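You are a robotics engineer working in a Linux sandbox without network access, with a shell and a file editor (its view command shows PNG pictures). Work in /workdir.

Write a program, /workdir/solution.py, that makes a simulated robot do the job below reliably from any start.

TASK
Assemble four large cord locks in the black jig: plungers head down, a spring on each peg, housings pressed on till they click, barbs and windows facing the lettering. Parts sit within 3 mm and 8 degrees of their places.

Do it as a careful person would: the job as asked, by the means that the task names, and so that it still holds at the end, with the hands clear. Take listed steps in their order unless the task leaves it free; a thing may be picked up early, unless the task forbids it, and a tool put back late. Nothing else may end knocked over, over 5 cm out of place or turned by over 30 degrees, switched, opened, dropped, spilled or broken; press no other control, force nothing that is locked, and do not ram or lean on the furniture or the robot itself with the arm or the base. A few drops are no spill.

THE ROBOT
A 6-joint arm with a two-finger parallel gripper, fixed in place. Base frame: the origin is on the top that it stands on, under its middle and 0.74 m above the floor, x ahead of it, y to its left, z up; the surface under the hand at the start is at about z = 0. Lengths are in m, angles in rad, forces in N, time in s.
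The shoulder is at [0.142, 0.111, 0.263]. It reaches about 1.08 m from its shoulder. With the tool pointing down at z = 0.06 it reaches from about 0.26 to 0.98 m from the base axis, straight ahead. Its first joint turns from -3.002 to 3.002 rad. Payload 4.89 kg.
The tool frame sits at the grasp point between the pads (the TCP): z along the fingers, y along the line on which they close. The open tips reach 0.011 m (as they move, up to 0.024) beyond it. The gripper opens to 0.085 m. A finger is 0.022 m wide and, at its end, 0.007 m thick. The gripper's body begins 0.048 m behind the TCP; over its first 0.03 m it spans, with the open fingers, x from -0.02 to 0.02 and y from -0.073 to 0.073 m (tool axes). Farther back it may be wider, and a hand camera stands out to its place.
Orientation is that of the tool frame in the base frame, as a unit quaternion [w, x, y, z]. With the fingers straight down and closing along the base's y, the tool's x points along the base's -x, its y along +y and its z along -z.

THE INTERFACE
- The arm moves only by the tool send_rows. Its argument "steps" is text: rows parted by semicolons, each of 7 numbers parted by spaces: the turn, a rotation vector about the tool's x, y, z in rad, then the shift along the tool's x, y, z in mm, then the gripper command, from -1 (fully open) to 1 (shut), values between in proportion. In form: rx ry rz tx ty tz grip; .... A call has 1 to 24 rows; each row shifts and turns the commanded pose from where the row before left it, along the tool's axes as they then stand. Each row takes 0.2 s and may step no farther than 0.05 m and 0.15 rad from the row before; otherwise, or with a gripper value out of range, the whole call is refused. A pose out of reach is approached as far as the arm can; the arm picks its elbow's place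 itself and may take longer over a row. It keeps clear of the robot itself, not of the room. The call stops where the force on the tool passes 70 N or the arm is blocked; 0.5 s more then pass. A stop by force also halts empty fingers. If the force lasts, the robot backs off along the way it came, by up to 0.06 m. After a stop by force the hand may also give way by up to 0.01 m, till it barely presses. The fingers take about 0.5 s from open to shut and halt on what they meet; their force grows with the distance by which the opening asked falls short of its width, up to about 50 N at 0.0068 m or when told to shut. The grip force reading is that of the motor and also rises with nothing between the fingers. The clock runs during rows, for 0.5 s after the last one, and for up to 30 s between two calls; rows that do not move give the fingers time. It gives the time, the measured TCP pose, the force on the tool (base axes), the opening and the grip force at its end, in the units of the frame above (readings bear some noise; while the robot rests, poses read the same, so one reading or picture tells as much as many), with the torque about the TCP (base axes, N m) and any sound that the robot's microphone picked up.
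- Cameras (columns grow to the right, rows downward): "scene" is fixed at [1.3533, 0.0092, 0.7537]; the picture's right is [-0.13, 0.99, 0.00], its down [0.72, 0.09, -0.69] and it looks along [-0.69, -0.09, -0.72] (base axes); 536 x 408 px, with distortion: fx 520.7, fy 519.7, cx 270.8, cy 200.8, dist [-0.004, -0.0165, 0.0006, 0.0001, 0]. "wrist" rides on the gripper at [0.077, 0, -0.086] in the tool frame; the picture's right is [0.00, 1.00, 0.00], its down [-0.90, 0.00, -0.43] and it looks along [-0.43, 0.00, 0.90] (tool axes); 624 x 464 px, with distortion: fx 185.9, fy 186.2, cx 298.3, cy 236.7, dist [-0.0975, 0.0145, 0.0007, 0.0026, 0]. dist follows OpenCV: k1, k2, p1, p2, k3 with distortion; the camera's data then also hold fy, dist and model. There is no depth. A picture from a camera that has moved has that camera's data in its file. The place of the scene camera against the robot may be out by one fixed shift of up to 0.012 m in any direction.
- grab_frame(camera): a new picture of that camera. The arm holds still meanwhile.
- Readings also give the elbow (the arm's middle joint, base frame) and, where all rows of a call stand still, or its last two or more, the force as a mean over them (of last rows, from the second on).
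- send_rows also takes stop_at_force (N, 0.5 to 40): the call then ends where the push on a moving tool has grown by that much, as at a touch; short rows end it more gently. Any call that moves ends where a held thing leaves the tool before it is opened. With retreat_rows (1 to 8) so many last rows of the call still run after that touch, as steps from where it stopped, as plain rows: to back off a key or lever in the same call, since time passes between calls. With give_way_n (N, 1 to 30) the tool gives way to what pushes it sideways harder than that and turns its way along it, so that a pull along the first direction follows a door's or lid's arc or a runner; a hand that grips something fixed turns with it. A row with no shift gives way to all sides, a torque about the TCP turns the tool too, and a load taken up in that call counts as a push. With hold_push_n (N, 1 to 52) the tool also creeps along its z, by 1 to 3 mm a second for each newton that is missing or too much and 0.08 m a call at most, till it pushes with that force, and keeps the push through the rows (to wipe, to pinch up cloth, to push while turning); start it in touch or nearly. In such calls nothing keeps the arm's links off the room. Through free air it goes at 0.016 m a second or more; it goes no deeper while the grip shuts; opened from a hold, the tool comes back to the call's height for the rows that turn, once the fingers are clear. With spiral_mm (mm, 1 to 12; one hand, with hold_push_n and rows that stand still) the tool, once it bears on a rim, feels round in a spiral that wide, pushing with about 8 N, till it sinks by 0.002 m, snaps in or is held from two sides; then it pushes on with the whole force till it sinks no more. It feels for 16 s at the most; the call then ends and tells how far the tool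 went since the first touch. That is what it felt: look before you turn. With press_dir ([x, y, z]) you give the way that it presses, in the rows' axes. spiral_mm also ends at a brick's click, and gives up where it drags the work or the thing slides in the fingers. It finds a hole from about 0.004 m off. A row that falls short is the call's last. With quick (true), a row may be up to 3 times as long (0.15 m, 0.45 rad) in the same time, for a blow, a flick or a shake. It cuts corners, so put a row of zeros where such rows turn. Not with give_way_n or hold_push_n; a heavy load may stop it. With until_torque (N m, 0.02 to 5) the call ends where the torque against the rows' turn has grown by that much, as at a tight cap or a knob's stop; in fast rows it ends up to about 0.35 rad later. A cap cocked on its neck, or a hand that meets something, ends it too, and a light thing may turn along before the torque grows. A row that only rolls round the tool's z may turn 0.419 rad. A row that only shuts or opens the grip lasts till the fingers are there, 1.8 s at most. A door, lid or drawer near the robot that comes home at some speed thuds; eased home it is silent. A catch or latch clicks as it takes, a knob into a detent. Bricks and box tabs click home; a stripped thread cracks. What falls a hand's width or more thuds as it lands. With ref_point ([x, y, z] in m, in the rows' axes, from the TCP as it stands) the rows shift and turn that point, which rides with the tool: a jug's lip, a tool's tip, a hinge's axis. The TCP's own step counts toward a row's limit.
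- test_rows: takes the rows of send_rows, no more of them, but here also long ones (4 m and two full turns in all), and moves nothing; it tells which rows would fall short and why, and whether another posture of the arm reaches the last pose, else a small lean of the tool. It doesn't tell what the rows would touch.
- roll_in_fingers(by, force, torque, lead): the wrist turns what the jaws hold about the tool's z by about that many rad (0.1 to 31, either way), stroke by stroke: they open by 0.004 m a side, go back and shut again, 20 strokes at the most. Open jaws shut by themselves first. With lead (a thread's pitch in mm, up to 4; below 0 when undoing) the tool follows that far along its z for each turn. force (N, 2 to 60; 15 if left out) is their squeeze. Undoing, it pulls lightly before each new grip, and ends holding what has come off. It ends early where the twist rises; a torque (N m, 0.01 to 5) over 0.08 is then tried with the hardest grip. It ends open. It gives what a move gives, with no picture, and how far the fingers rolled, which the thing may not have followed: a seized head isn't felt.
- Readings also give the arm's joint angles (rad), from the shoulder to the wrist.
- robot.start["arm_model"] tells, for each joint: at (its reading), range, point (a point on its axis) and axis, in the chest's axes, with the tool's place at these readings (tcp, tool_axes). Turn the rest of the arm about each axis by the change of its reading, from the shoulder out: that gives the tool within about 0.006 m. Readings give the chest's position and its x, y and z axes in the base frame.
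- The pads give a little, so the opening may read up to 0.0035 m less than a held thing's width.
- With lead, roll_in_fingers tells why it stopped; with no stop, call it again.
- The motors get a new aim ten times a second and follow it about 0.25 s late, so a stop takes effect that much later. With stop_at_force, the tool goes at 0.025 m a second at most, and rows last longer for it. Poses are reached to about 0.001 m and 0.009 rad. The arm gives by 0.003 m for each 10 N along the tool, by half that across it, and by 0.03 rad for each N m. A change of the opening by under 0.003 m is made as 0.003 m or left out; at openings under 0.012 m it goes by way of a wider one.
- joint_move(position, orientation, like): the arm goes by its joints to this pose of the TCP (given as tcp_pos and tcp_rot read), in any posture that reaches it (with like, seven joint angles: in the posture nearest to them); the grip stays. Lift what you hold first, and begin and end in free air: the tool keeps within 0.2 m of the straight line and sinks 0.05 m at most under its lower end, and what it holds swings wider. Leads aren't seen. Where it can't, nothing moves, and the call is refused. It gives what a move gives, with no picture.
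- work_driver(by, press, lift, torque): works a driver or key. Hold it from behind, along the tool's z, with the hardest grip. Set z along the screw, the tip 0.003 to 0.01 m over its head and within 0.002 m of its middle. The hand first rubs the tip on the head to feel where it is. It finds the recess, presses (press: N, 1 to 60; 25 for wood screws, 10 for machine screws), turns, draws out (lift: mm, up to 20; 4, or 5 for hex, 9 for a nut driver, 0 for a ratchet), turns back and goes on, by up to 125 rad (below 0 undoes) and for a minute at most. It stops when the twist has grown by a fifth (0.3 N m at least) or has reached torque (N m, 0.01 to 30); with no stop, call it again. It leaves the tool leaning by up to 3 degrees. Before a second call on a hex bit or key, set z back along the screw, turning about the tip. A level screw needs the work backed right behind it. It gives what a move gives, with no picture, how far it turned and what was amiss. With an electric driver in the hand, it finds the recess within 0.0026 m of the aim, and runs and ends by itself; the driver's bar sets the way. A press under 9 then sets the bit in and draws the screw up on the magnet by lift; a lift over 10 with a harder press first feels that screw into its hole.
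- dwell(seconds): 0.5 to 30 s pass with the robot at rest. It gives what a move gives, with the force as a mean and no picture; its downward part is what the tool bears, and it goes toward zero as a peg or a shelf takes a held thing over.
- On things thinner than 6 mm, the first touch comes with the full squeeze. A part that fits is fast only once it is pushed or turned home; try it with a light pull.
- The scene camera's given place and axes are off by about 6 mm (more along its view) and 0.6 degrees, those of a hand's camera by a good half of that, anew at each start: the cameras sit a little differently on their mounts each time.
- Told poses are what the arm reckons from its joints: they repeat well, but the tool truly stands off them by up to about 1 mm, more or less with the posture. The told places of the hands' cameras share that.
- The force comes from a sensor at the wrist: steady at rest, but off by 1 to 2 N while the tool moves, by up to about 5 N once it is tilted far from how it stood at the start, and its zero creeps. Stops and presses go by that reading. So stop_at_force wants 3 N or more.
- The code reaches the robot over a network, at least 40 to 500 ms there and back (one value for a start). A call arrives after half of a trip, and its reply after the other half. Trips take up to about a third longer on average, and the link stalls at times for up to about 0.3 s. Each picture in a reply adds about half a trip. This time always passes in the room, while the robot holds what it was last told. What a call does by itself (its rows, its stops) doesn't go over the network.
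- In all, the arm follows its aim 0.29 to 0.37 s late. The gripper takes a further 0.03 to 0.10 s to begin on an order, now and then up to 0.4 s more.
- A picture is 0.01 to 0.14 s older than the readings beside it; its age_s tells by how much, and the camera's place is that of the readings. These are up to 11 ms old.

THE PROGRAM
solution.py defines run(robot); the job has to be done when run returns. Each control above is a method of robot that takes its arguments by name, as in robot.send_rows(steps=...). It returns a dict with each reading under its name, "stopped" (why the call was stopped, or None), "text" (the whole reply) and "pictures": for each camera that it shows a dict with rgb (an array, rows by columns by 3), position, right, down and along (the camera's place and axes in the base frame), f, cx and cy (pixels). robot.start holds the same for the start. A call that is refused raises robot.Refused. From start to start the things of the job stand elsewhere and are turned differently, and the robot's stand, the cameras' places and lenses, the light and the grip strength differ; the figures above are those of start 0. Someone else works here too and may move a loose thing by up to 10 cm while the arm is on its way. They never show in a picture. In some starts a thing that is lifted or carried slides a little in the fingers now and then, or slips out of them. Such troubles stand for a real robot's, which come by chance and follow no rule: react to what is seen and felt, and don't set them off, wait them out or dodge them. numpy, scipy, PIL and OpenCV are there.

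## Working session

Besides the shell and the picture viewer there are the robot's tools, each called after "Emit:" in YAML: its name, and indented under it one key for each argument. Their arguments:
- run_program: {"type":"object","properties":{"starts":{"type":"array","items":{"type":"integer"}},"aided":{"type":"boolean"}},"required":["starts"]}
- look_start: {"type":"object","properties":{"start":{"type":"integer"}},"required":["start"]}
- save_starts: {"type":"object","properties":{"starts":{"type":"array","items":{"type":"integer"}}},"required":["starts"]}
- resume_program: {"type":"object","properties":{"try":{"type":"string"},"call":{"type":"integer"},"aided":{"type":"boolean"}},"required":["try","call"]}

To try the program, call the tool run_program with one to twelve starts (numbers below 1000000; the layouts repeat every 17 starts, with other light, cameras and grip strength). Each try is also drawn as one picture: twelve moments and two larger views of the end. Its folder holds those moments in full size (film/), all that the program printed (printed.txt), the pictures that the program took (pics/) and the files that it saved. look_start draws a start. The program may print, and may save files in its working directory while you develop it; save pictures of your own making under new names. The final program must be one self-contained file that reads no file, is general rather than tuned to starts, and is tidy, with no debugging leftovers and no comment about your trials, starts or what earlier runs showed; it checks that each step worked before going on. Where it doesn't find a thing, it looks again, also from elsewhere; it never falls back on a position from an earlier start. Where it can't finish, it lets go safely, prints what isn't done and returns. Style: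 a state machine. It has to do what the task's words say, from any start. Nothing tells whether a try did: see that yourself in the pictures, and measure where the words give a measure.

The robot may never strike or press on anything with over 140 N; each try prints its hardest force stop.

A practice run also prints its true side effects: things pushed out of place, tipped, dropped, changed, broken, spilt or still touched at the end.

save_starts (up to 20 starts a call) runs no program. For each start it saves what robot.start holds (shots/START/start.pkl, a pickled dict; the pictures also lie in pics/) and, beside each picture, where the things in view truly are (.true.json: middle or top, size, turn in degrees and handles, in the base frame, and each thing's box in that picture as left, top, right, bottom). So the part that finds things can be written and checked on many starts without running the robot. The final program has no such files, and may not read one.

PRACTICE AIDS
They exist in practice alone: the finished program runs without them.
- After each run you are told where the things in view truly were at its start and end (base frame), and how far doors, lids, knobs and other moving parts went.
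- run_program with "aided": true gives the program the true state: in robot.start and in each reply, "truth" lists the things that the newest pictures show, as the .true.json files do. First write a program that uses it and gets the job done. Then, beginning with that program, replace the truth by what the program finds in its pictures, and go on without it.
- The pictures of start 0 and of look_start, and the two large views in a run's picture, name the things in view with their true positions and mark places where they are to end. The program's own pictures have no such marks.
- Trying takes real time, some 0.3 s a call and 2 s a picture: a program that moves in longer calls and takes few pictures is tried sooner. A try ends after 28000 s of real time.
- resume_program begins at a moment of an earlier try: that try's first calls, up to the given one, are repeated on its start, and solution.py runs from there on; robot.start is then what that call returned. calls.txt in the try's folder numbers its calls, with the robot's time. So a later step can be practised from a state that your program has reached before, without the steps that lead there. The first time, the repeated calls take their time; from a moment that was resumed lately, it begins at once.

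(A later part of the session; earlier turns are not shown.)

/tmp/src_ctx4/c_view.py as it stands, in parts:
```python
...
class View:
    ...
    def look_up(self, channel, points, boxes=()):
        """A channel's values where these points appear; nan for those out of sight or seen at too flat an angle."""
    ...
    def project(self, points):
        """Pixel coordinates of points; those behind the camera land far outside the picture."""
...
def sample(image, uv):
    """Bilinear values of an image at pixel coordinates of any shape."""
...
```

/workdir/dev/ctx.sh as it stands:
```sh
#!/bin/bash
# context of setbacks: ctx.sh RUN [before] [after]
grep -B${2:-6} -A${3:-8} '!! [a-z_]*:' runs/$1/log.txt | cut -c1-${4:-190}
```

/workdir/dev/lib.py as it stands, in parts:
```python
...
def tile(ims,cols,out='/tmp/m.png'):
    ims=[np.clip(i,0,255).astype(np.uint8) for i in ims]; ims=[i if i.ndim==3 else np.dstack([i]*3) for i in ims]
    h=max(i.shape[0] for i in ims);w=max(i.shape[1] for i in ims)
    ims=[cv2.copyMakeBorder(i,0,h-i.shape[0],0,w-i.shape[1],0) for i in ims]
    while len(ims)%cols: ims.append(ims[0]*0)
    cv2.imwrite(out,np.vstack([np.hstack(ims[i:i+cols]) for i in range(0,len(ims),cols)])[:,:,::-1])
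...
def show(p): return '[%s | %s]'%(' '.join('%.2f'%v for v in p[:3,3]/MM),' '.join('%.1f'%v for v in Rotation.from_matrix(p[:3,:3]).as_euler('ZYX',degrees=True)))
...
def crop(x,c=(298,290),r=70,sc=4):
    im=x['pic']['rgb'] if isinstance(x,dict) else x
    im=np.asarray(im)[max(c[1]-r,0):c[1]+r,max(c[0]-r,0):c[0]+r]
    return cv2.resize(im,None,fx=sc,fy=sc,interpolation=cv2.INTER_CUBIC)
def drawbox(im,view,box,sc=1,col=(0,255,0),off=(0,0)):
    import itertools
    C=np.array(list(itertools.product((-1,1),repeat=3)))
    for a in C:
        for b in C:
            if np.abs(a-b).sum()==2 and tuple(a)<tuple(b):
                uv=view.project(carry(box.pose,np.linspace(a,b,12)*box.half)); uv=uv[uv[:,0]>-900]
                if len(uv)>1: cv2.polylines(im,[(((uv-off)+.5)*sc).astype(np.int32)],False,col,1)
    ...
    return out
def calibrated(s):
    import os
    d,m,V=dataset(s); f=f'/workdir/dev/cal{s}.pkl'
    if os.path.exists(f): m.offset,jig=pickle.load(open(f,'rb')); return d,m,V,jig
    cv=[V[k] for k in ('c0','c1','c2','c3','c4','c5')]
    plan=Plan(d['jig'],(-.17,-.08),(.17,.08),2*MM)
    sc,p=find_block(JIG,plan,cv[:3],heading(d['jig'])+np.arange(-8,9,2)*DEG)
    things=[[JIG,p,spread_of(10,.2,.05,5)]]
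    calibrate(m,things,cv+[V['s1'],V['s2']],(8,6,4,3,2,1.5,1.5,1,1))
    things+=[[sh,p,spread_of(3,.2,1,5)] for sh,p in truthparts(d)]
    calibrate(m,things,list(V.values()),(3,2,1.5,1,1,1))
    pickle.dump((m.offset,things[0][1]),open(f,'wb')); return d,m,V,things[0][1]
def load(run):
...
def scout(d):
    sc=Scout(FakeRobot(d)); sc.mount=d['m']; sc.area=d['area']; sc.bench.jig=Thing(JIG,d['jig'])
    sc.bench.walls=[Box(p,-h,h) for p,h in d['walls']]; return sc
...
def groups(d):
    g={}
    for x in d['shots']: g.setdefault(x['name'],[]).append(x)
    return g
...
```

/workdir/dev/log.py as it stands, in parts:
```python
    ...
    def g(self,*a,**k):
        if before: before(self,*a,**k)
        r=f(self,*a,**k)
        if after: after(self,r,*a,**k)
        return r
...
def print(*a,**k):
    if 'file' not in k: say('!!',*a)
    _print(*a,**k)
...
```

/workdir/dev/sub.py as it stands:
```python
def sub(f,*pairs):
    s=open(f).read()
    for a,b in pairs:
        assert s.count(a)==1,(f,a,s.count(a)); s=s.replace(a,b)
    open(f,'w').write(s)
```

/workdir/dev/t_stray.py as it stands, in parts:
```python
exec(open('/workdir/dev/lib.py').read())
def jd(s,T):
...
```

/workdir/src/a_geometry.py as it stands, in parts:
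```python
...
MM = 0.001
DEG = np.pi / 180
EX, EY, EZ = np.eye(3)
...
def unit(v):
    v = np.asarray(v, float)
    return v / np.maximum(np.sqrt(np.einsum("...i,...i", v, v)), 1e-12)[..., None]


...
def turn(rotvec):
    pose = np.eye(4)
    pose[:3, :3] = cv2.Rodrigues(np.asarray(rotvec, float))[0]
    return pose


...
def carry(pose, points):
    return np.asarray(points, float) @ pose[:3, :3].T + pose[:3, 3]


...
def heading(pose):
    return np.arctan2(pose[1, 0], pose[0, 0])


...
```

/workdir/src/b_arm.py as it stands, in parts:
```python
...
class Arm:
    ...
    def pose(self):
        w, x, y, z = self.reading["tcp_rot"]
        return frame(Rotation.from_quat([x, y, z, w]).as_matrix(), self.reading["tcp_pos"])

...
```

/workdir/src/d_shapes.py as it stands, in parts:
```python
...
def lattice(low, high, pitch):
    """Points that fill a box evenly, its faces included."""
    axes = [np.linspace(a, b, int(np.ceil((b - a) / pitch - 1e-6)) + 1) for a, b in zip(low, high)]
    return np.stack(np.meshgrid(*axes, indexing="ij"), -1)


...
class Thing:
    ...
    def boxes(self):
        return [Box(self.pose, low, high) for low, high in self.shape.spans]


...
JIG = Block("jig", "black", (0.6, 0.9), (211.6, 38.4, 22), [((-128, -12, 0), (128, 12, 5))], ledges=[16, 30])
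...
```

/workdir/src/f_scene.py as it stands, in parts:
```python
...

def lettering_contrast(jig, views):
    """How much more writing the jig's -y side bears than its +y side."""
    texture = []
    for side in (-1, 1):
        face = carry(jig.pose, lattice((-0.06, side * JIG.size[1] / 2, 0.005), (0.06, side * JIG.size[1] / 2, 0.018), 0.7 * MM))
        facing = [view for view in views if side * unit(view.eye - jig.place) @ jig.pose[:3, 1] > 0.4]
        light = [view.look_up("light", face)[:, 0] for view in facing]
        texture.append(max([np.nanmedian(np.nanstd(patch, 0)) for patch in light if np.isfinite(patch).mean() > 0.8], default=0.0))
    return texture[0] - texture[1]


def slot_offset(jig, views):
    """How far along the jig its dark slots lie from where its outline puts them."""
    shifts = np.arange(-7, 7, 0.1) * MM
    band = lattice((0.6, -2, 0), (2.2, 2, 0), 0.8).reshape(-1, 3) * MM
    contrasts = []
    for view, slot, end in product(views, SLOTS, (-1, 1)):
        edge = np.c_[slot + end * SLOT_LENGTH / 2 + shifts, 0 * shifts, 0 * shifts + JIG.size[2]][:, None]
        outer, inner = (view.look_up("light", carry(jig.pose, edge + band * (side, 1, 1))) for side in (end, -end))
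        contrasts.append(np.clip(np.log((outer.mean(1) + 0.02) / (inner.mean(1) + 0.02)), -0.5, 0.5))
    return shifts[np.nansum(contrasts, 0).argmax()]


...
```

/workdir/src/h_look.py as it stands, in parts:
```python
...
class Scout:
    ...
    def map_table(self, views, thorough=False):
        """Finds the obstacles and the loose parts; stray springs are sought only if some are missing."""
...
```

Emit:
run_program:
  starts: [37,41,43,45,48,49]
  aided: true

```text
start 37: the program ran to its end; ended at 1769 s after 852 calls; force stops 0; side effects: none; picture: runs/024_start37/film.png
truly, at the start (base frame, m): large lock plunger middle [0.949, 0.012, 0.012], turned 123.0 degrees; large lock plunger middle [0.773, -0.005, 0.012], turned -64.0 degrees; large lock plunger middle [0.774, -0.093, 0.012], turned 145.0 degrees; large lock plunger middle [0.959, -0.204, 0.012], turned 132.0 degrees; large lock housing middle [0.906, -0.202, 0.012], turned 116.0 degrees; large lock housing middle [0.883, -0.166, 0.007], turned 84.0 degrees; large lock housing middle [0.541, -0.141, 0.007], turned 134.0 degrees; large lock housing middle [0.786, -0.284, 0.007], turned -64.0 degrees; spring rack middle [0.561, -0.027, 0.011], turned 174.0 degrees; yellow drawcord middle [0.415, -0.078, 0.003]; red drawcord middle [0.328, -0.078, 0.003]; yellow cord tip middle [0.435, -0.164, 0.006], turned 180.0 degrees; yellow cord tip middle [0.394, -0.164, 0.006], turned -180.0 degrees; red cord tip middle [0.349, -0.164, 0.006], turned 180.0 degrees; white drawcord middle [0.243, -0.078, 0.003]; red cord tip middle [0.308, -0.164, 0.006], turned -180.0 degrees
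truly, at the end (base frame, m): large lock housing middle [0.677, -0.145, 0.037], turned -180.0 degrees; large lock housing middle [0.729, -0.145, 0.037], turned -180.0 degrees; large lock housing middle [0.625, -0.145, 0.037], turned -180.0 degrees; large lock housing middle [0.781, -0.145, 0.037], turned -180.0 degrees; spring rack middle [0.561, -0.027, 0.011], turned 174.0 degrees; housing rack middle [0.791, -0.215, 0.011], turned 176.0 degrees; yellow cord tip middle [0.435, -0.164, 0.006], turned 180.0 degrees; plunger rack middle [0.808, -0.05, 0.007], turned 180.0 degrees; yellow drawcord middle [0.415, -0.078, 0.003]; yellow cord tip middle [0.394, -0.164, 0.006], turned -180.0 degrees; leaflet middle [0.712, -0.419, 0.133], turned -180.0 degrees; red cord tip middle [0.349, -0.164, 0.006], turned 180.0 degrees; red drawcord middle [0.328, -0.078, 0.003]; red cord tip middle [0.308, -0.164, 0.006], turned -180.0 degrees; white cord tip middle [0.263, -0.164, 0.006], turned 180.0 degrees; white drawcord middle [0.243, -0.078, 0.003]
inspect: the housing is not where it was seen
stand_up: stopped on the way
stand_up: the free spot is taken
clicked 4 setbacks 3 cpu 110
calls 852 pics 206 t 1768

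start 41: the program ran to its end; ended at 1480 s after 718 calls; force stops 0; side effects: none; picture: runs/024_start41/film.png
truly, at the start (base frame, m): large lock plunger middle [0.669, -0.109, 0.012], turned -33.0 degrees; large lock plunger middle [1.018, -0.088, 0.012], turned -72.0 degrees; large lock plunger middle [0.477, -0.197, 0.012], turned -163.0 degrees; large lock spring middle [0.581, -0.039, 0.023], turned 176.0 degrees; large lock plunger middle [0.522, -0.097, 0.012], turned 118.0 degrees; large lock spring middle [0.543, -0.036, 0.023], turned 176.0 degrees; large lock housing middle [0.703, 0.037, 0.007], turned -60.0 degrees; large lock housing middle [0.466, -0.01, 0.007], turned -123.0 degrees; large lock housing middle [0.851, -0.028, 0.007], turned -33.0 degrees; large lock housing middle [0.856, -0.179, 0.007], turned -33.0 degrees; leaflet middle [0.702, -0.389, 0.133], turned -174.0 degrees; red cord tip middle [0.349, -0.164, 0.006], turned 180.0 degrees; yellow cord tip middle [0.394, -0.164, 0.006], turned -180.0 degrees; red cord tip middle [0.308, -0.164, 0.006], turned -180.0 degrees; yellow cord tip middle [0.435, -0.164, 0.006], turned 180.0 degrees; white cord tip middle [0.263, -0.164, 0.006], turned 180.0 degrees
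truly, at the end (base frame, m): large lock plunger middle [0.729, -0.145, 0.028], turned -180.0 degrees; large lock plunger middle [0.625, -0.145, 0.028], turned -180.0 degrees; large lock plunger middle [0.781, -0.145, 0.028], turned -180.0 degrees; large lock plunger middle [0.677, -0.145, 0.028], turned -180.0 degrees; large lock housing middle [0.781, -0.145, 0.037], turned -180.0 degrees; large lock housing middle [0.625, -0.145, 0.037], turned -180.0 degrees; large lock housing middle [0.729, -0.145, 0.037], turned 180.0 degrees; large lock housing middle [0.677, -0.145, 0.037], turned -180.0 degrees; spring rack middle [0.599, -0.04, 0.011], turned 176.0 degrees; housing rack middle [0.703, -0.235, 0.011], turned 180.0 degrees; yellow cord tip middle [0.435, -0.164, 0.006], turned 180.0 degrees; leaflet middle [0.702, -0.389, 0.133], turned -174.0 degrees; yellow drawcord middle [0.415, -0.078, 0.003]; plunger rack middle [0.84, -0.061, 0.007], turned 167.0 degrees; yellow cord tip middle [0.394, -0.164, 0.006], turned -180.0 degrees; red cord tip middle [0.349, -0.164, 0.006], turned 180.0 degrees
clicked 4 setbacks 0 cpu 69
calls 718 pics 168 t 1480

start 43: the program ran to its end; ended at 2002 s after 855 calls; force stops 0; side effects: none; picture: runs/024_start43/film.png
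truly, at the start (base frame, m): large lock plunger middle [0.566, -0.177, 0.012], turned -170.0 degrees; large lock spring middle [0.467, -0.2, 0.023], turned -149.0 degrees; large lock plunger middle [0.433, -0.085, 0.012], turned -133.0 degrees; large lock plunger middle [0.383, -0.326, 0.012], turned -168.0 degrees; large lock plunger middle [0.701, -0.359, 0.012], turned 70.0 degrees; large lock housing middle [0.782, -0.269, 0.007], turned -150.0 degrees; large lock housing middle [0.523, -0.366, 0.013], turned -26.0 degrees; large lock housing middle [0.712, -0.273, 0.007], turned -58.0 degrees; large lock housing middle [0.71, -0.132, 0.007], turned -19.0 degrees; housing rack middle [0.528, -0.392, 0.011], turned -172.0 degrees; spring rack middle [0.418, -0.23, 0.011], turned -149.0 degrees; plunger rack middle [0.657, -0.192, 0.007], turned -177.0 degrees; leaflet middle [0.606, -0.555, 0.133], turned -179.0 degrees; yellow cord tip middle [0.285, -0.314, 0.006], turned 180.0 degrees; yellow drawcord middle [0.265, -0.228, 0.003]; yellow cord tip middle [0.244, -0.314, 0.006], turned -180.0 degrees
truly, at the end (base frame, m): large lock housing middle [0.631, -0.295, 0.037], turned -180.0 degrees; large lock housing middle [0.475, -0.295, 0.037], turned -180.0 degrees; large lock housing middle [0.579, -0.295, 0.037], turned 180.0 degrees; large lock housing middle [0.527, -0.295, 0.037], turned 180.0 degrees; spring rack middle [0.418, -0.23, 0.011], turned -149.0 degrees; housing rack middle [0.528, -0.392, 0.011], turned -172.0 degrees; yellow cord tip middle [0.285, -0.314, 0.006], turned 180.0 degrees; plunger rack middle [0.657, -0.192, 0.007], turned -177.0 degrees; yellow drawcord middle [0.265, -0.228, 0.003]; yellow cord tip middle [0.244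, -0.314, 0.006], turned -180.0 degrees; leaflet middle [0.606, -0.555, 0.133], turned -179.0 degrees; red cord tip middle [0.199, -0.314, 0.006], turned 180.0 degrees; red drawcord middle [0.178, -0.228, 0.003]; red cord tip middle [0.158, -0.314, 0.006], turned -180.0 degrees; white cord tip middle [0.113, -0.314, 0.006], turned 180.0 degrees; white drawcord middle [0.093, -0.228, 0.003]
clicked 4 setbacks 0 cpu 585
calls 855 pics 252 t 2002

start 45: the program ran to its end; ended at 1213 s after 677 calls; force stops 0; side effects: none; picture: runs/024_start45/film.png
truly, at the start (base frame, m): large lock plunger middle [0.488, 0.436, 0.012], turned 60.0 degrees; large lock plunger middle [0.574, 0.515, 0.012], turned -136.0 degrees; large lock plunger middle [0.485, 0.26, 0.012], turned -171.0 degrees; large lock spring middle [0.411, 0.488, 0.023], turned -129.0 degrees; large lock plunger middle [0.443, 0.7, 0.012], turned -160.0 degrees; large lock housing middle [0.554, 0.667, 0.007], turned -114.0 degrees; large lock housing middle [0.652, 0.352, 0.012], turned 46.0 degrees; large lock housing middle [0.467, 0.322, 0.007], turned -40.0 degrees; large lock housing middle [0.483, 0.605, 0.007], turned 148.0 degrees; yellow drawcord middle [0.313, 0.274, 0.003]; red drawcord middle [0.251, 0.212, 0.003]; yellow cord tip middle [0.389, 0.227, 0.006], turned -135.0 degrees; yellow cord tip middle [0.359, 0.198, 0.006], turned -135.0 degrees; red cord tip middle [0.328, 0.167, 0.006], turned -135.0 degrees; red cord tip middle [0.298, 0.137, 0.006], turned -135.0 degrees; white drawcord middle [0.191, 0.152, 0.003]
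truly, at the end (base frame, m): large lock plunger middle [0.546, 0.411, 0.028], turned -135.0 degrees; large lock plunger middle [0.582, 0.448, 0.028], turned -135.0 degrees; large lock housing middle [0.582, 0.448, 0.037], turned -135.0 degrees; large lock housing middle [0.619, 0.485, 0.037], turned -135.0 degrees; large lock housing middle [0.546, 0.411, 0.037], turned -135.0 degrees; large lock housing middle [0.509, 0.375, 0.037], turned -135.0 degrees; housing rack middle [0.627, 0.366, 0.011], turned -135.0 degrees; spring rack middle [0.423, 0.503, 0.011], turned -129.0 degrees; yellow cord tip middle [0.389, 0.227, 0.006], turned -135.0 degrees; plunger rack middle [0.571, 0.571, 0.007], turned -135.0 degrees; yellow drawcord middle [0.313, 0.274, 0.003]; yellow cord tip middle [0.359, 0.198, 0.006], turned -135.0 degrees; leaflet middle [0.803, 0.286, 0.133], turned -134.0 degrees; red cord tip middle [0.328, 0.167, 0.006], turned -135.0 degrees; red drawcord middle [0.251, 0.212, 0.003]; red cord tip middle [0.298, 0.137, 0.006], turned -135.0 degrees
fit: stopped on the way
clicked 4 setbacks 1 cpu 72
calls 677 pics 152 t 1212

start 48: the program ran to its end; ended at 1676 s after 861 calls; force stops 0; side effects: none; picture: runs/024_start48/film.png
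truly, at the start (base frame, m): large lock plunger middle [0.897, -0.035, 0.012], turned -136.0 degrees; large lock spring middle [0.681, -0.084, 0.023], turned 174.0 degrees; large lock plunger middle [0.611, -0.387, 0.012], turned 83.0 degrees; large lock spring middle [0.643, -0.08, 0.023], turned 174.0 degrees; large lock plunger middle [0.903, -0.127, 0.012], turned 74.0 degrees; large lock plunger middle [0.489, -0.225, 0.012], turned -166.0 degrees; large lock spring middle [0.568, -0.073, 0.023], turned 174.0 degrees; large lock housing middle [0.581, -0.159, 0.013], turned -83.0 degrees; large lock housing middle [0.468, -0.137, 0.007], turned 65.0 degrees; large lock housing middle [0.772, -0.39, 0.007], turned 154.0 degrees; large lock housing middle [0.574, -0.285, 0.007], turned -148.0 degrees; yellow cord tip middle [0.435, -0.264, 0.006], turned 180.0 degrees; yellow cord tip middle [0.394, -0.264, 0.006], turned -180.0 degrees; housing rack middle [0.677, -0.31, 0.011], turned -176.0 degrees; yellow drawcord middle [0.415, -0.178, 0.003]; red cord tip middle [0.349, -0.264, 0.006], turned 180.0 degrees
truly, at the end (base frame, m): large lock plunger middle [0.624, -0.245, 0.028], turned 180.0 degrees; large lock plunger middle [0.677, -0.245, 0.028], turned -180.0 degrees; large lock plunger middle [0.729, -0.245, 0.028], turned -180.0 degrees; large lock plunger middle [0.781, -0.245, 0.028], turned 180.0 degrees; large lock spring middle [0.625, -0.245, 0.039], turned -89.0 degrees; large lock housing middle [0.677, -0.245, 0.037], turned -180.0 degrees; large lock housing middle [0.729, -0.245, 0.037], turned -180.0 degrees; large lock housing middle [0.781, -0.245, 0.037], turned 180.0 degrees; large lock housing middle [0.574, -0.285, 0.007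], turned -148.0 degrees; housing rack middle [0.677, -0.31, 0.011], turned -176.0 degrees; yellow cord tip middle [0.435, -0.264, 0.006], turned 180.0 degrees; plunger rack middle [0.683, -0.148, 0.007], turned -179.0 degrees; yellow cord tip middle [0.394, -0.264, 0.006], turned -180.0 degrees; yellow drawcord middle [0.415, -0.178, 0.003]; leaflet middle [0.713, -0.519, 0.133], turned 180.0 degrees; spring rack middle [0.624, -0.078, 0.011], turned 175.0 degrees
stand_up: something is in the way of the fingers
stand_up: something is in the way of the fingers
stand_up: something is in the way of the fingers
stand_up: something is in the way of the fingers
stand_up: something is in the way of the fingers
stand_up: something is in the way of the fingers
stand_up: something is in the way of the fingers
stand_up: something is in the way of the fingers
stand_up: something is in the way of the fingers
Not done: lock 4 lacks housing.
clicked 3 setbacks 9 cpu 194
calls 861 pics 249 t 1675

start 49: the program ran to its end; ended at 1721 s after 779 calls; force stops 0; side effects: none; picture: runs/024_start49/film.png
truly, at the start (base frame, m): large lock plunger middle [0.895, -0.31, 0.012], turned -38.0 degrees; large lock plunger middle [0.701, -0.277, 0.012], turned 160.0 degrees; large lock plunger middle [0.934, -0.138, 0.012], turned 18.0 degrees; large lock plunger middle [0.808, -0.299, 0.012], turned 20.0 degrees; large lock housing middle [0.499, -0.266, 0.007], turned 26.0 degrees; large lock housing middle [0.85, -0.208, 0.007], turned -29.0 degrees; large lock housing middle [0.561, -0.097, 0.007], turned -168.0 degrees; large lock housing middle [0.617, -0.06, 0.013], turned -99.0 degrees; spring rack middle [0.502, -0.183, 0.011], turned 175.0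 degrees; plunger rack middle [0.719, -0.086, 0.007], turned 176.0 degrees; yellow drawcord middle [0.365, -0.178, 0.003]; red drawcord middle [0.278, -0.178, 0.003]
truly, at the end (base frame, m): large lock housing middle [0.679, -0.246, 0.037], turned 0.0 degrees; large lock housing middle [0.575, -0.245, 0.037], turned 0.0 degrees; large lock housing middle [0.627, -0.245, 0.037], turned 0.0 degrees; large lock housing middle [0.731, -0.246, 0.037], turned 0.0 degrees; housing rack middle [0.652, -0.335, 0.011], turned 180.0 degrees; plunger rack middle [0.719, -0.086, 0.007], turned 176.0 degrees; leaflet middle [0.675, -0.479, 0.133], turned 175.0 degrees; spring rack middle [0.502, -0.183, 0.011], turned 175.0 degrees; yellow cord tip middle [0.385, -0.264, 0.006], turned 180.0 degrees; yellow drawcord middle [0.365, -0.178, 0.003]; yellow cord tip middle [0.343, -0.264, 0.006], turned 180.0 degrees
stand_up: something is in the way of the fingers
inspect: the housing is not where it was seen
clicked 4 setbacks 2 cpu 141
calls 779 pics 203 t 1720
```

```bash
cd /workdir; sed -n 3p runs/024_start49/log.txt | cut -c1-260; cat > /tmp/t.py <<'EOF'
exec(open('/workdir/dev/lib.py').read())
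IM=[]
for run in ('024_start49','024_start48','024_start43'):
    d=load(run); g=groups(d); V=[x['view'] for x in [v for k,v in g.items() if k.startswith('calibrate')][0]]; jig=Thing(JIG,d['jig'])
    if jig.pose[0,0]>0: jig.pose=jig.pose@turn(EZ*np.pi)
    print(run,len(V),lettering_contrast(jig,V[-7:]))
    for side in (-1,1):
        face = carry(jig.pose, lattice((-0.1, side * JIG.size[1] / 2, 0.0), (0.1, side * JIG.size[1] / 2, 0.022), 0.25 * MM))[:,0]
        for i,v in enumerate(V[-7:]):
            f=side * unit(v.eye - jig.place) @ jig.pose[:3, 1]
            if f>.4:
                im=sample(v.rgb,v.project(face)).transpose(1,0,2)[::-1]; im=np.ascontiguousarray(255*(im/255)**.6); cv2.putText(im,'%s side %d view %d f%.2f'%(run,side,i,f),(5,12),0,.4,(255,255,0)); IM.append(im)
tile(IM,2)
EOF
python /tmp/t.py
```

```text
  37   72 jig [652.1 -246.5 0.0 | -0.0 0.0 0.0] mount [5.1 4.2 3.8 | -0.0 -0.5 -0.5] [('s', 0.9), ('s', 0.9), ('s', 0.9), ('s', 0.9), ('h', 0.81), ('h', 0.5), ('h', 0.62), ('h', 0.69), ('p', 0.63), ('p', 0.52), ('p', 0.63), ('p', 0.54), ('p', 0.41)]
024_start49 15 -0.18572687
024_start48 15 0.046628997
024_start43 15 0.06196837
```

```bash
cd /workdir && dev/ctx.sh 024_start48 6 1 | head -30; echo; dev/ctx.sh 024_start49 6 3 | head -30; echo; dev/ctx.sh 024_start37 5 5
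```

```text
 287  514 seated spring True [0.0 0.0 0.0 | 180.0 0.0 0.0] 0.90 lead 2.8 true [ 624 -245   62] y-90 t1 d[-0.1 -0.6 23.5]
 298  532 insp housing [573.6 -284.8 7.1 | -147.8 0.0 90.0] 0.92 lead 1.3 gr 0 true [ 574 -285    7] y-148 t90 d[ 0.4 -0.2 -0.1]
 298  532 == stand_up 0 housing
 298  532 pick w43.2 o48.7 tilt 45 camz -0.71 held [6.5 0.0 17.5 | 90.0 0.0 -45.0] under 0.7
 301  545    there True 0.88 [ 0.3  -0.53 -0.01]
 303  550    feel left 15.3 under 16.5 xy [ 0.53 -0.48] F [ 1.2 -0.8  0.2] 
 303  550 !! stand_up: something is in the way of the fingers
 303  550 == recover 0 housing
--
 471  876    push 20 under 50.4 [-3.   1.  19.5] snap
 484  896 insp housing [573.6 -284.6 7.1 | -147.7 0.0 90.0] 0.91 lead 1.4 gr 0 true [ 574 -285    7] y-148 t90 d[ 0.4 -0.4 -0.1]
 484  896 == stand_up 2 housing
 484  896 pick w43.2 o48.7 tilt 45 camz -0.71 held [6.5 -0.0 17.5 | 90.0 0.0 -45.0] under 0.7
 487  909    there True 0.87 [ 0.04 -0.37  0.  ]
 493  920    feel left 15.5 under 16.8 xy [-0.1  -0.31] F [0.7 0.2 0.7] 
 493  920 !! stand_up: something is in the way of the fingers
 493  920 == recover 2 housing
--
 514  953 [('h', 0.56, 578, -160), ('h', 0.86, 574, -285), ('h', 0.5, 580, -157)]
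 524  979 insp housing [573.7 -284.6 7.1 | -147.8 0.0 90.0] 0.92 lead 1.4 gr 0 true [ 574 -285    7] y-148 t90 d[ 0.3 -0.4 -0.1]
 524  979 == stand_up 2 housing
 524  979 pick w43.2 o48.7 tilt 45 camz -0.71 held [6.5 0.0 17.5 | 90.0 0.0 -45.0] under 0.7
 527  992    there True 0.88 [ 0.22 -0.56 -0.01]
 529  997    feel left 14.8 under 16.1 xy [ 0.06 -1.  ] F [1.2 0.2 0.8] 
 529  997 !! stand_up: something is in the way of the fingers
 529  997 == recover 2 housing
--
 649 1242    push 20 under 50.9 [-3.4  2.  18.1] snap
 662 1263 insp housing [573.7 -284.7 7.1 | -147.8 0.0 90.0] 0.91 lead 1.4 gr 0 true [ 574 -285    7] y-148 t90 d[ 0.3 -0.3 -0.1]
 662 1263 == stand_up 3 housing

 111  252 seated plunger True [0.2 0.1 -0.5 | -0.2 0.1 0.6] 0.68 lead 1.3 true [ 626 -246   28] y0 t0 d[-0.3  0.3  0.1]
 117  266 insp plunger [700.9 -278.2 10.7 | 159.7 0.0 0.0] 0.65 lead 2.6 gr 0 true [ 701 -277   12] y160 t0 d[ 0.1  1.2 -0.3]
 117  266 == stand_up 2 plunger
 117  266 pick w6.5 o12.0 tilt 0 camz 0.00 held [-15.5 0.0 27.5 | 180.0 0.0 180.0] under 13.9
 121  292    there True 0.74 [-0.71 -0.07  0.01]
 124  301    feel left 1.9 under 15.8 xy [ 0.52 -0.5 ] F [-0.1 -0.1  1.1] 
 124  301 !! stand_up: something is in the way of the fingers
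 124  301 == recover 2 plunger
 126  304 == survey 2 plunger
 145  341 [('s', 0.9, 559, -189), ('s', 0.9, 521, -186), ('s', 0.9, 483, -182), ('s', 0.9, 445, -179), ('h', 0.79, 850, -210), ('h', 0.83, 499, -267), ('h', 0.38, 614, -59), ('h', 0.75, 561,
--
 378  852    lifted w 4.8 [445.1 -179.3 42.6 | -94.5 -0.2 -0.2] true [ 445 -178   43] y175 t0 d[-0.1  1.3  0.4]
 381  861    carried w 4.8 [730.3 -246.6 61.6 | -0.3 -0.1 0.5] true [ 730 -246   62] y-90 t0 d[-0.3  0.6  0.4]
 383  867    feel left 2.4 under 40.8 xy [ 0.15 -0.23] F [0.9 0.2 1.5] 
 392  883    feel left 3.9 under 47.4 xy [0.18 0.17] F [ 1.  -0.3  1.8] 
 394  886 seated spring True [0.0 0.0 0.0 | 0.0 0.0 0.0] 0.83 lead 2.1 true [ 730 -246   62] y-90 t0 d[-0.1  0.4 23.5]
 407  916 insp NONE for housing [498.6 -267.2 6.8 | 26.4 0.0 89.9] 0.83
 407  916 !! inspect: the housing is not where it was seen
 407  916 == recover 0 None
 409  921 == survey 0 None
 411  926 NEW red cord tip [0.257, -0.264, 0.006] 180.0 90

 310  619    feel left 2.7 under 41.3 xy [ 0.42 -0.29] F [0.1 0.3 1.3] 
 318  632    feel left 4.2 under 47.7 xy [-0.23  0.21] F [0.4 0.2 1.4] 
 320  634 seated spring True [0.0 0.0 0.0 | 180.0 0.0 0.0] 0.89 lead 2.7 true [ 625 -145   62] y-90 t1 d[ 0.2 -0.4 23.5]
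 332  660 NEW red cord tip [0.308, -0.164, 0.006] -180.0 90
 332  660 insp NONE for housing [541.5 -140.8 6.8 | 134.1 -0.2 89.9] 0.85
 332  660 !! inspect: the housing is not where it was seen
 332  660 == recover 0 None
 334  665 == survey 0 None
 336  667 NEW white cord tip [0.263, -0.164, 0.006] 180.0 90
 351  693 [('h', 0.82, 787, -284), ('h', 0.88, 500, -198), ('h', 0.75, 884, -165), ('h', 0.57, 907, -204)]
 363  729 insp housing [499.8 -198.1 7.1 | 121.1 0.0 90.0] 0.88 lead 1.2 gr 0 true [ 499 -198    7] y121 t90 d[-0.8  0.1 -0.1]
--
 366  739    there True 0.91 [-0.19  0.06  0.01]
 368  746    feel left 1.1 under 3.0 xy [ 0.75 -0.1 ] F [ 0.9 -0.5  1.6] 
 369  748    feel left 4.9 under 2.2 xy [0.45 0.1 ] F [ 0.8 -0.7  2.2] 
 377  759    lifted w 43.2 [499.7 -198.0 29.4 | 121.1 -0.1 89.9] true [ 499 -198   27] y121 t90 d[-0.7 -0.  -2.4]
 379  767    STOP stopped in row 7: the held thing left the tool; the commanded pose is now the measured one [] w 0.0 None
 379  767 !! stand_up: stopped on the way
 379  767 == recover 0 housing
 384  774 == survey 0 housing
 387  779 NEW large lock housing [0.527, -0.309, 0.007] -3.0 90
 402  805 [('h', 0.81, 787, -284), ('h', 0.74, 884, -165), ('h', 0.58, 907, -204), ('h', 0.66, 527, -308), ('p', 0.61, 403, -534)]
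 408  827 insp housing [786.4 -283.6 7.1 | -63.8 0.0 90.0] 0.92 lead 2.5 gr 0 true [ 786 -284    7] y-64 t90 d[-0.4 -0.4 -0.1]
--
 719 1491    feel left 3.1 under 0.5 xy [-0.28 -0.02] F [1.7 0.1 0.7] 
 725 1500    lifted w 43.2 [527.2 -307.6 27.4 | -3.3 0.1 -90.2] true [ 527 -308   27] y-3 t90 d[-0.2 -0.4 -0.4]
 728 1509    carried w 43.2 [533.4 -223.4 48.7 | 100.1 0.1 0.1] true [ 533 -224   48] y100 t0 d[-0.4 -0.6 -0.7]
 729 1512    STOP stopped in row 11: the held thing left the tool; the commanded pose is now the measured one [] w 0.0 None
 729 1512    feel left 9.0 under 13.2 xy [ 0.25 -0.62] F [ 1.5 -0.3  1.2] 
 729 1512 !! stand_up: the free spot is taken
 729 1512 == recover 3 housing
 734 1518 == survey 3 housing
 737 1523 NEW large lock housing [0.559, -0.221, 0.007] 129.0 90
 752 1548 [('h', 0.63, 562, -220), ('p', 0.59, 410, -534), ('p', 0.35, 433, -534)]
 759 1572 insp housing [559.9 -221.1 7.1 | 128.8 0.0 -90.0] 0.92 lead 5.9 gr 0 true [ 559 -221    7] y129 t90 d[-0.9  0.1 -0.1]
```

View /tmp/m.png

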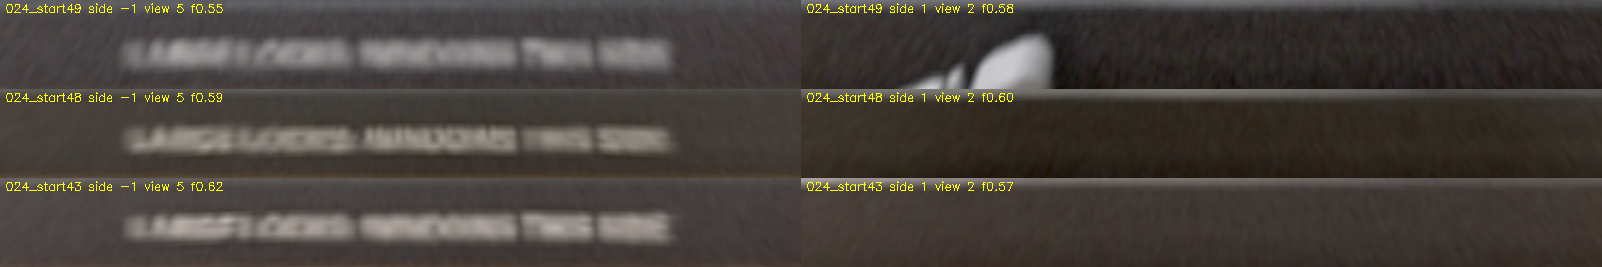

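```bash
cd /workdir && python - <<'EOF'
exec(open('dev/sub.py').read())
s=open('src/f_scene.py').read()
i=s.index('def lettering_contrast('); j=s.index('def slot_offset(')
s=s[:i]+'''def lettering_contrast(jig, views):
    """How much more the jig's -y side than its +y side bears a pale line of writing, with black above and below it."""
    contrasts = []
    for side in (-1, 1):
        face = carry(jig.pose, lattice((-0.06, side * JIG.size[1] / 2, 0.002), (0.06, side * JIG.size[1] / 2, 0.018), 1 * MM))
        lights = [view.look_up("light", face)[:, 0] for view in views if side * unit(view.eye - jig.place) @ jig.pose[:3, 1] > 0.3]
        lines = [np.log(light[:, 5:11].mean(1) / np.maximum(light[:, :2].mean(1), light[:, 14:].mean(1))) for light in lights]
        contrasts.append(max([np.nanmedian(line) for line in lines if np.isfinite(line).mean() > 0.5], default=0.15))
    return contrasts[0] - contrasts[1]


'''+s[j:]
open('src/f_scene.py','w').write(s)
EOF
cat > /tmp/t.py <<'EOF'
exec(open('/workdir/dev/lib.py').read())
for run in sorted(glob.glob('/workdir/runs/02[0-4]_*')):
    run=run.split('/')[-1]
    try: d=load(run)
    except Exception as e: continue
    g=groups(d); V=[x['view'] for x in [v for k,v in g.items() if k.startswith('calibrate')][0]]; jig=Thing(JIG,d['jig'])
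    side=lambda s:[v for v in V[-7:] if s*unit(v.eye - jig.place) @ jig.pose[:3, 1] > 0.3]
    print(run,'%.0f'%(heading(jig.pose)/DEG),'%.2f'%lettering_contrast(jig,V[-7:]),'only-: %.2f'%(lettering_contrast(jig,side(-1))+.15),'only+: %.2f'%(.15-lettering_contrast(jig,side(1))),len(side(-1)),len(side(1)))
EOF
python /tmp/t.py
```

```text
020_start0 -180 1.11 only-: 1.05 only+: -0.05 1 1
021_start1 -180 1.15 only-: 1.10 only+: -0.05 1 1
021_start13 -180 1.20 only-: 1.06 only+: -0.14 1 1
021_start6 180 1.20 only-: 1.14 only+: -0.06 1 1
021_start9 -180 1.20 only-: 1.15 only+: -0.05 1 1
022_start2 -180 1.17 only-: 1.07 only+: -0.10 1 1
022_start4 180 1.37 only-: 1.21 only+: -0.16 1 1
022_start5 180 1.10 only-: 1.07 only+: -0.03 1 1
023_start1 -180 1.17 only-: 1.12 only+: -0.05 1 1
023_start13 -180 1.22 only-: 1.07 only+: -0.15 1 1
023_start6 180 1.20 only-: 1.17 only+: -0.03 1 1
024_start37 -180 1.19 only-: 1.09 only+: -0.10 1 1
024_start41 180 1.12 only-: 1.03 only+: -0.09 1 1
024_start43 -180 1.25 only-: 1.20 only+: -0.05 1 1
024_start45 -135 1.14 only-: 1.10 only+: -0.04 1 1
024_start48 180 1.24 only-: 1.17 only+: -0.07 1 1
024_start49 -0 -1.18 only-: -0.12 only+: 1.06 1 1
```

```bash
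cd /workdir && cat > /tmp/t2.py <<'EOF'
exec(open('/workdir/dev/lib.py').read())
d=load('024_start48'); g=groups(d); sc=scout(d); b=sc.bench
print([k for k in g if k.startswith(('surv','stand','insp'))])
V=[x['view'] for x in g['survey495']] if 'survey495' in g else [x['view'] for x in [v for k,v in g.items() if k.startswith('survey')][1]]
sc.map_table(V); print([(r.shape.name,show(r.pose),round(r.agreement,2)) for r in b.racks])
IM=[]
for k in ('inspect471','stand_up484'):
    for x in g[k][-2:]:
        v=x['view']; im=v.rgb.copy()
        for r in b.blocks:
            for bx in r.boxes(): drawbox(im,v,bx)
        uv=v.project(np.array([[.574,-.285,.007]]))[0].astype(int); IM.append(crop(im,uv,110,2))
tile(IM,3)
EOF
python /tmp/t2.py
```

```text
['inspect37', 'inspect67', 'inspect96', 'inspect125', 'inspect156', 'inspect187', 'inspect225', 'inspect258', 'inspect287', 'stand_up298', 'survey305', 'inspect324', 'stand_up335', 'inspect360', 'inspect399', 'stand_up410', 'inspect428', 'inspect473', 'stand_up484', 'survey495', 'inspect514', 'stand_up524', 'survey531', 'inspect550', 'stand_up557', 'inspect578', 'stand_up589', 'inspect608', 'inspect651', 'stand_up662', 'survey669', 'inspect688', 'stand_up698', 'survey707', 'inspect726', 'stand_up736', 'survey743', 'inspect762', 'stand_up772', 'survey783', 'inspect802', 'stand_up812', 'survey823', 'inspect842', 'stand_up852']
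[('spring rack', '[623.48 -78.53 -0.06 | 174.4 -0.0 0.0]', 0.88), ('plunger rack', '[685.17 -148.25 -0.01 | 3.8 -0.0 0.0]', 0.43), ('housing rack', '[674.21 -307.61 -0.00 | 3.6 0.0 -0.0]', 0.53)]Traceback (most recent call last):
  File "/tmp/t2.py", line 8, in <module>
    for x in g[k][-2:]:
             ~^^^
KeyError: 'inspect471'
```

```bash
cd /workdir; ls; wc -l src/*.py; cat mk.sh; ls runs | tail -30
```

```text
dev
mk.sh
pics
runs
shots
solution.py
src
start0
   123 src/a_geometry.py
   206 src/b_arm.py
   212 src/c_view.py
   345 src/d_shapes.py
   119 src/e_fit.py
   243 src/f_scene.py
   112 src/f_springs.py
   291 src/g_plan.py
   213 src/h_look.py
   150 src/i_hands.py
   210 src/j_job.py
  2224 total
#!/bin/bash
cd /workdir; if [ "$1" = final ]; then cat src/*.py > solution.py; else cat src/*.py dev/rec.py dev/log.py $1 > solution.py; fi; python -c "import solution" && wc -l solution.py
013_start0
014_start0
015_start0
016_start0
017_start0
017_start20
018_start3
019_start11
019_start13
019_start3
019_start6
019_start7
019_start9
020_start0
021_start1
021_start13
021_start6
021_start9
022_start2
022_start4
022_start5
023_start1
023_start13
023_start6
024_start37
024_start41
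024_start43
024_start45
024_start48
024_start49
```

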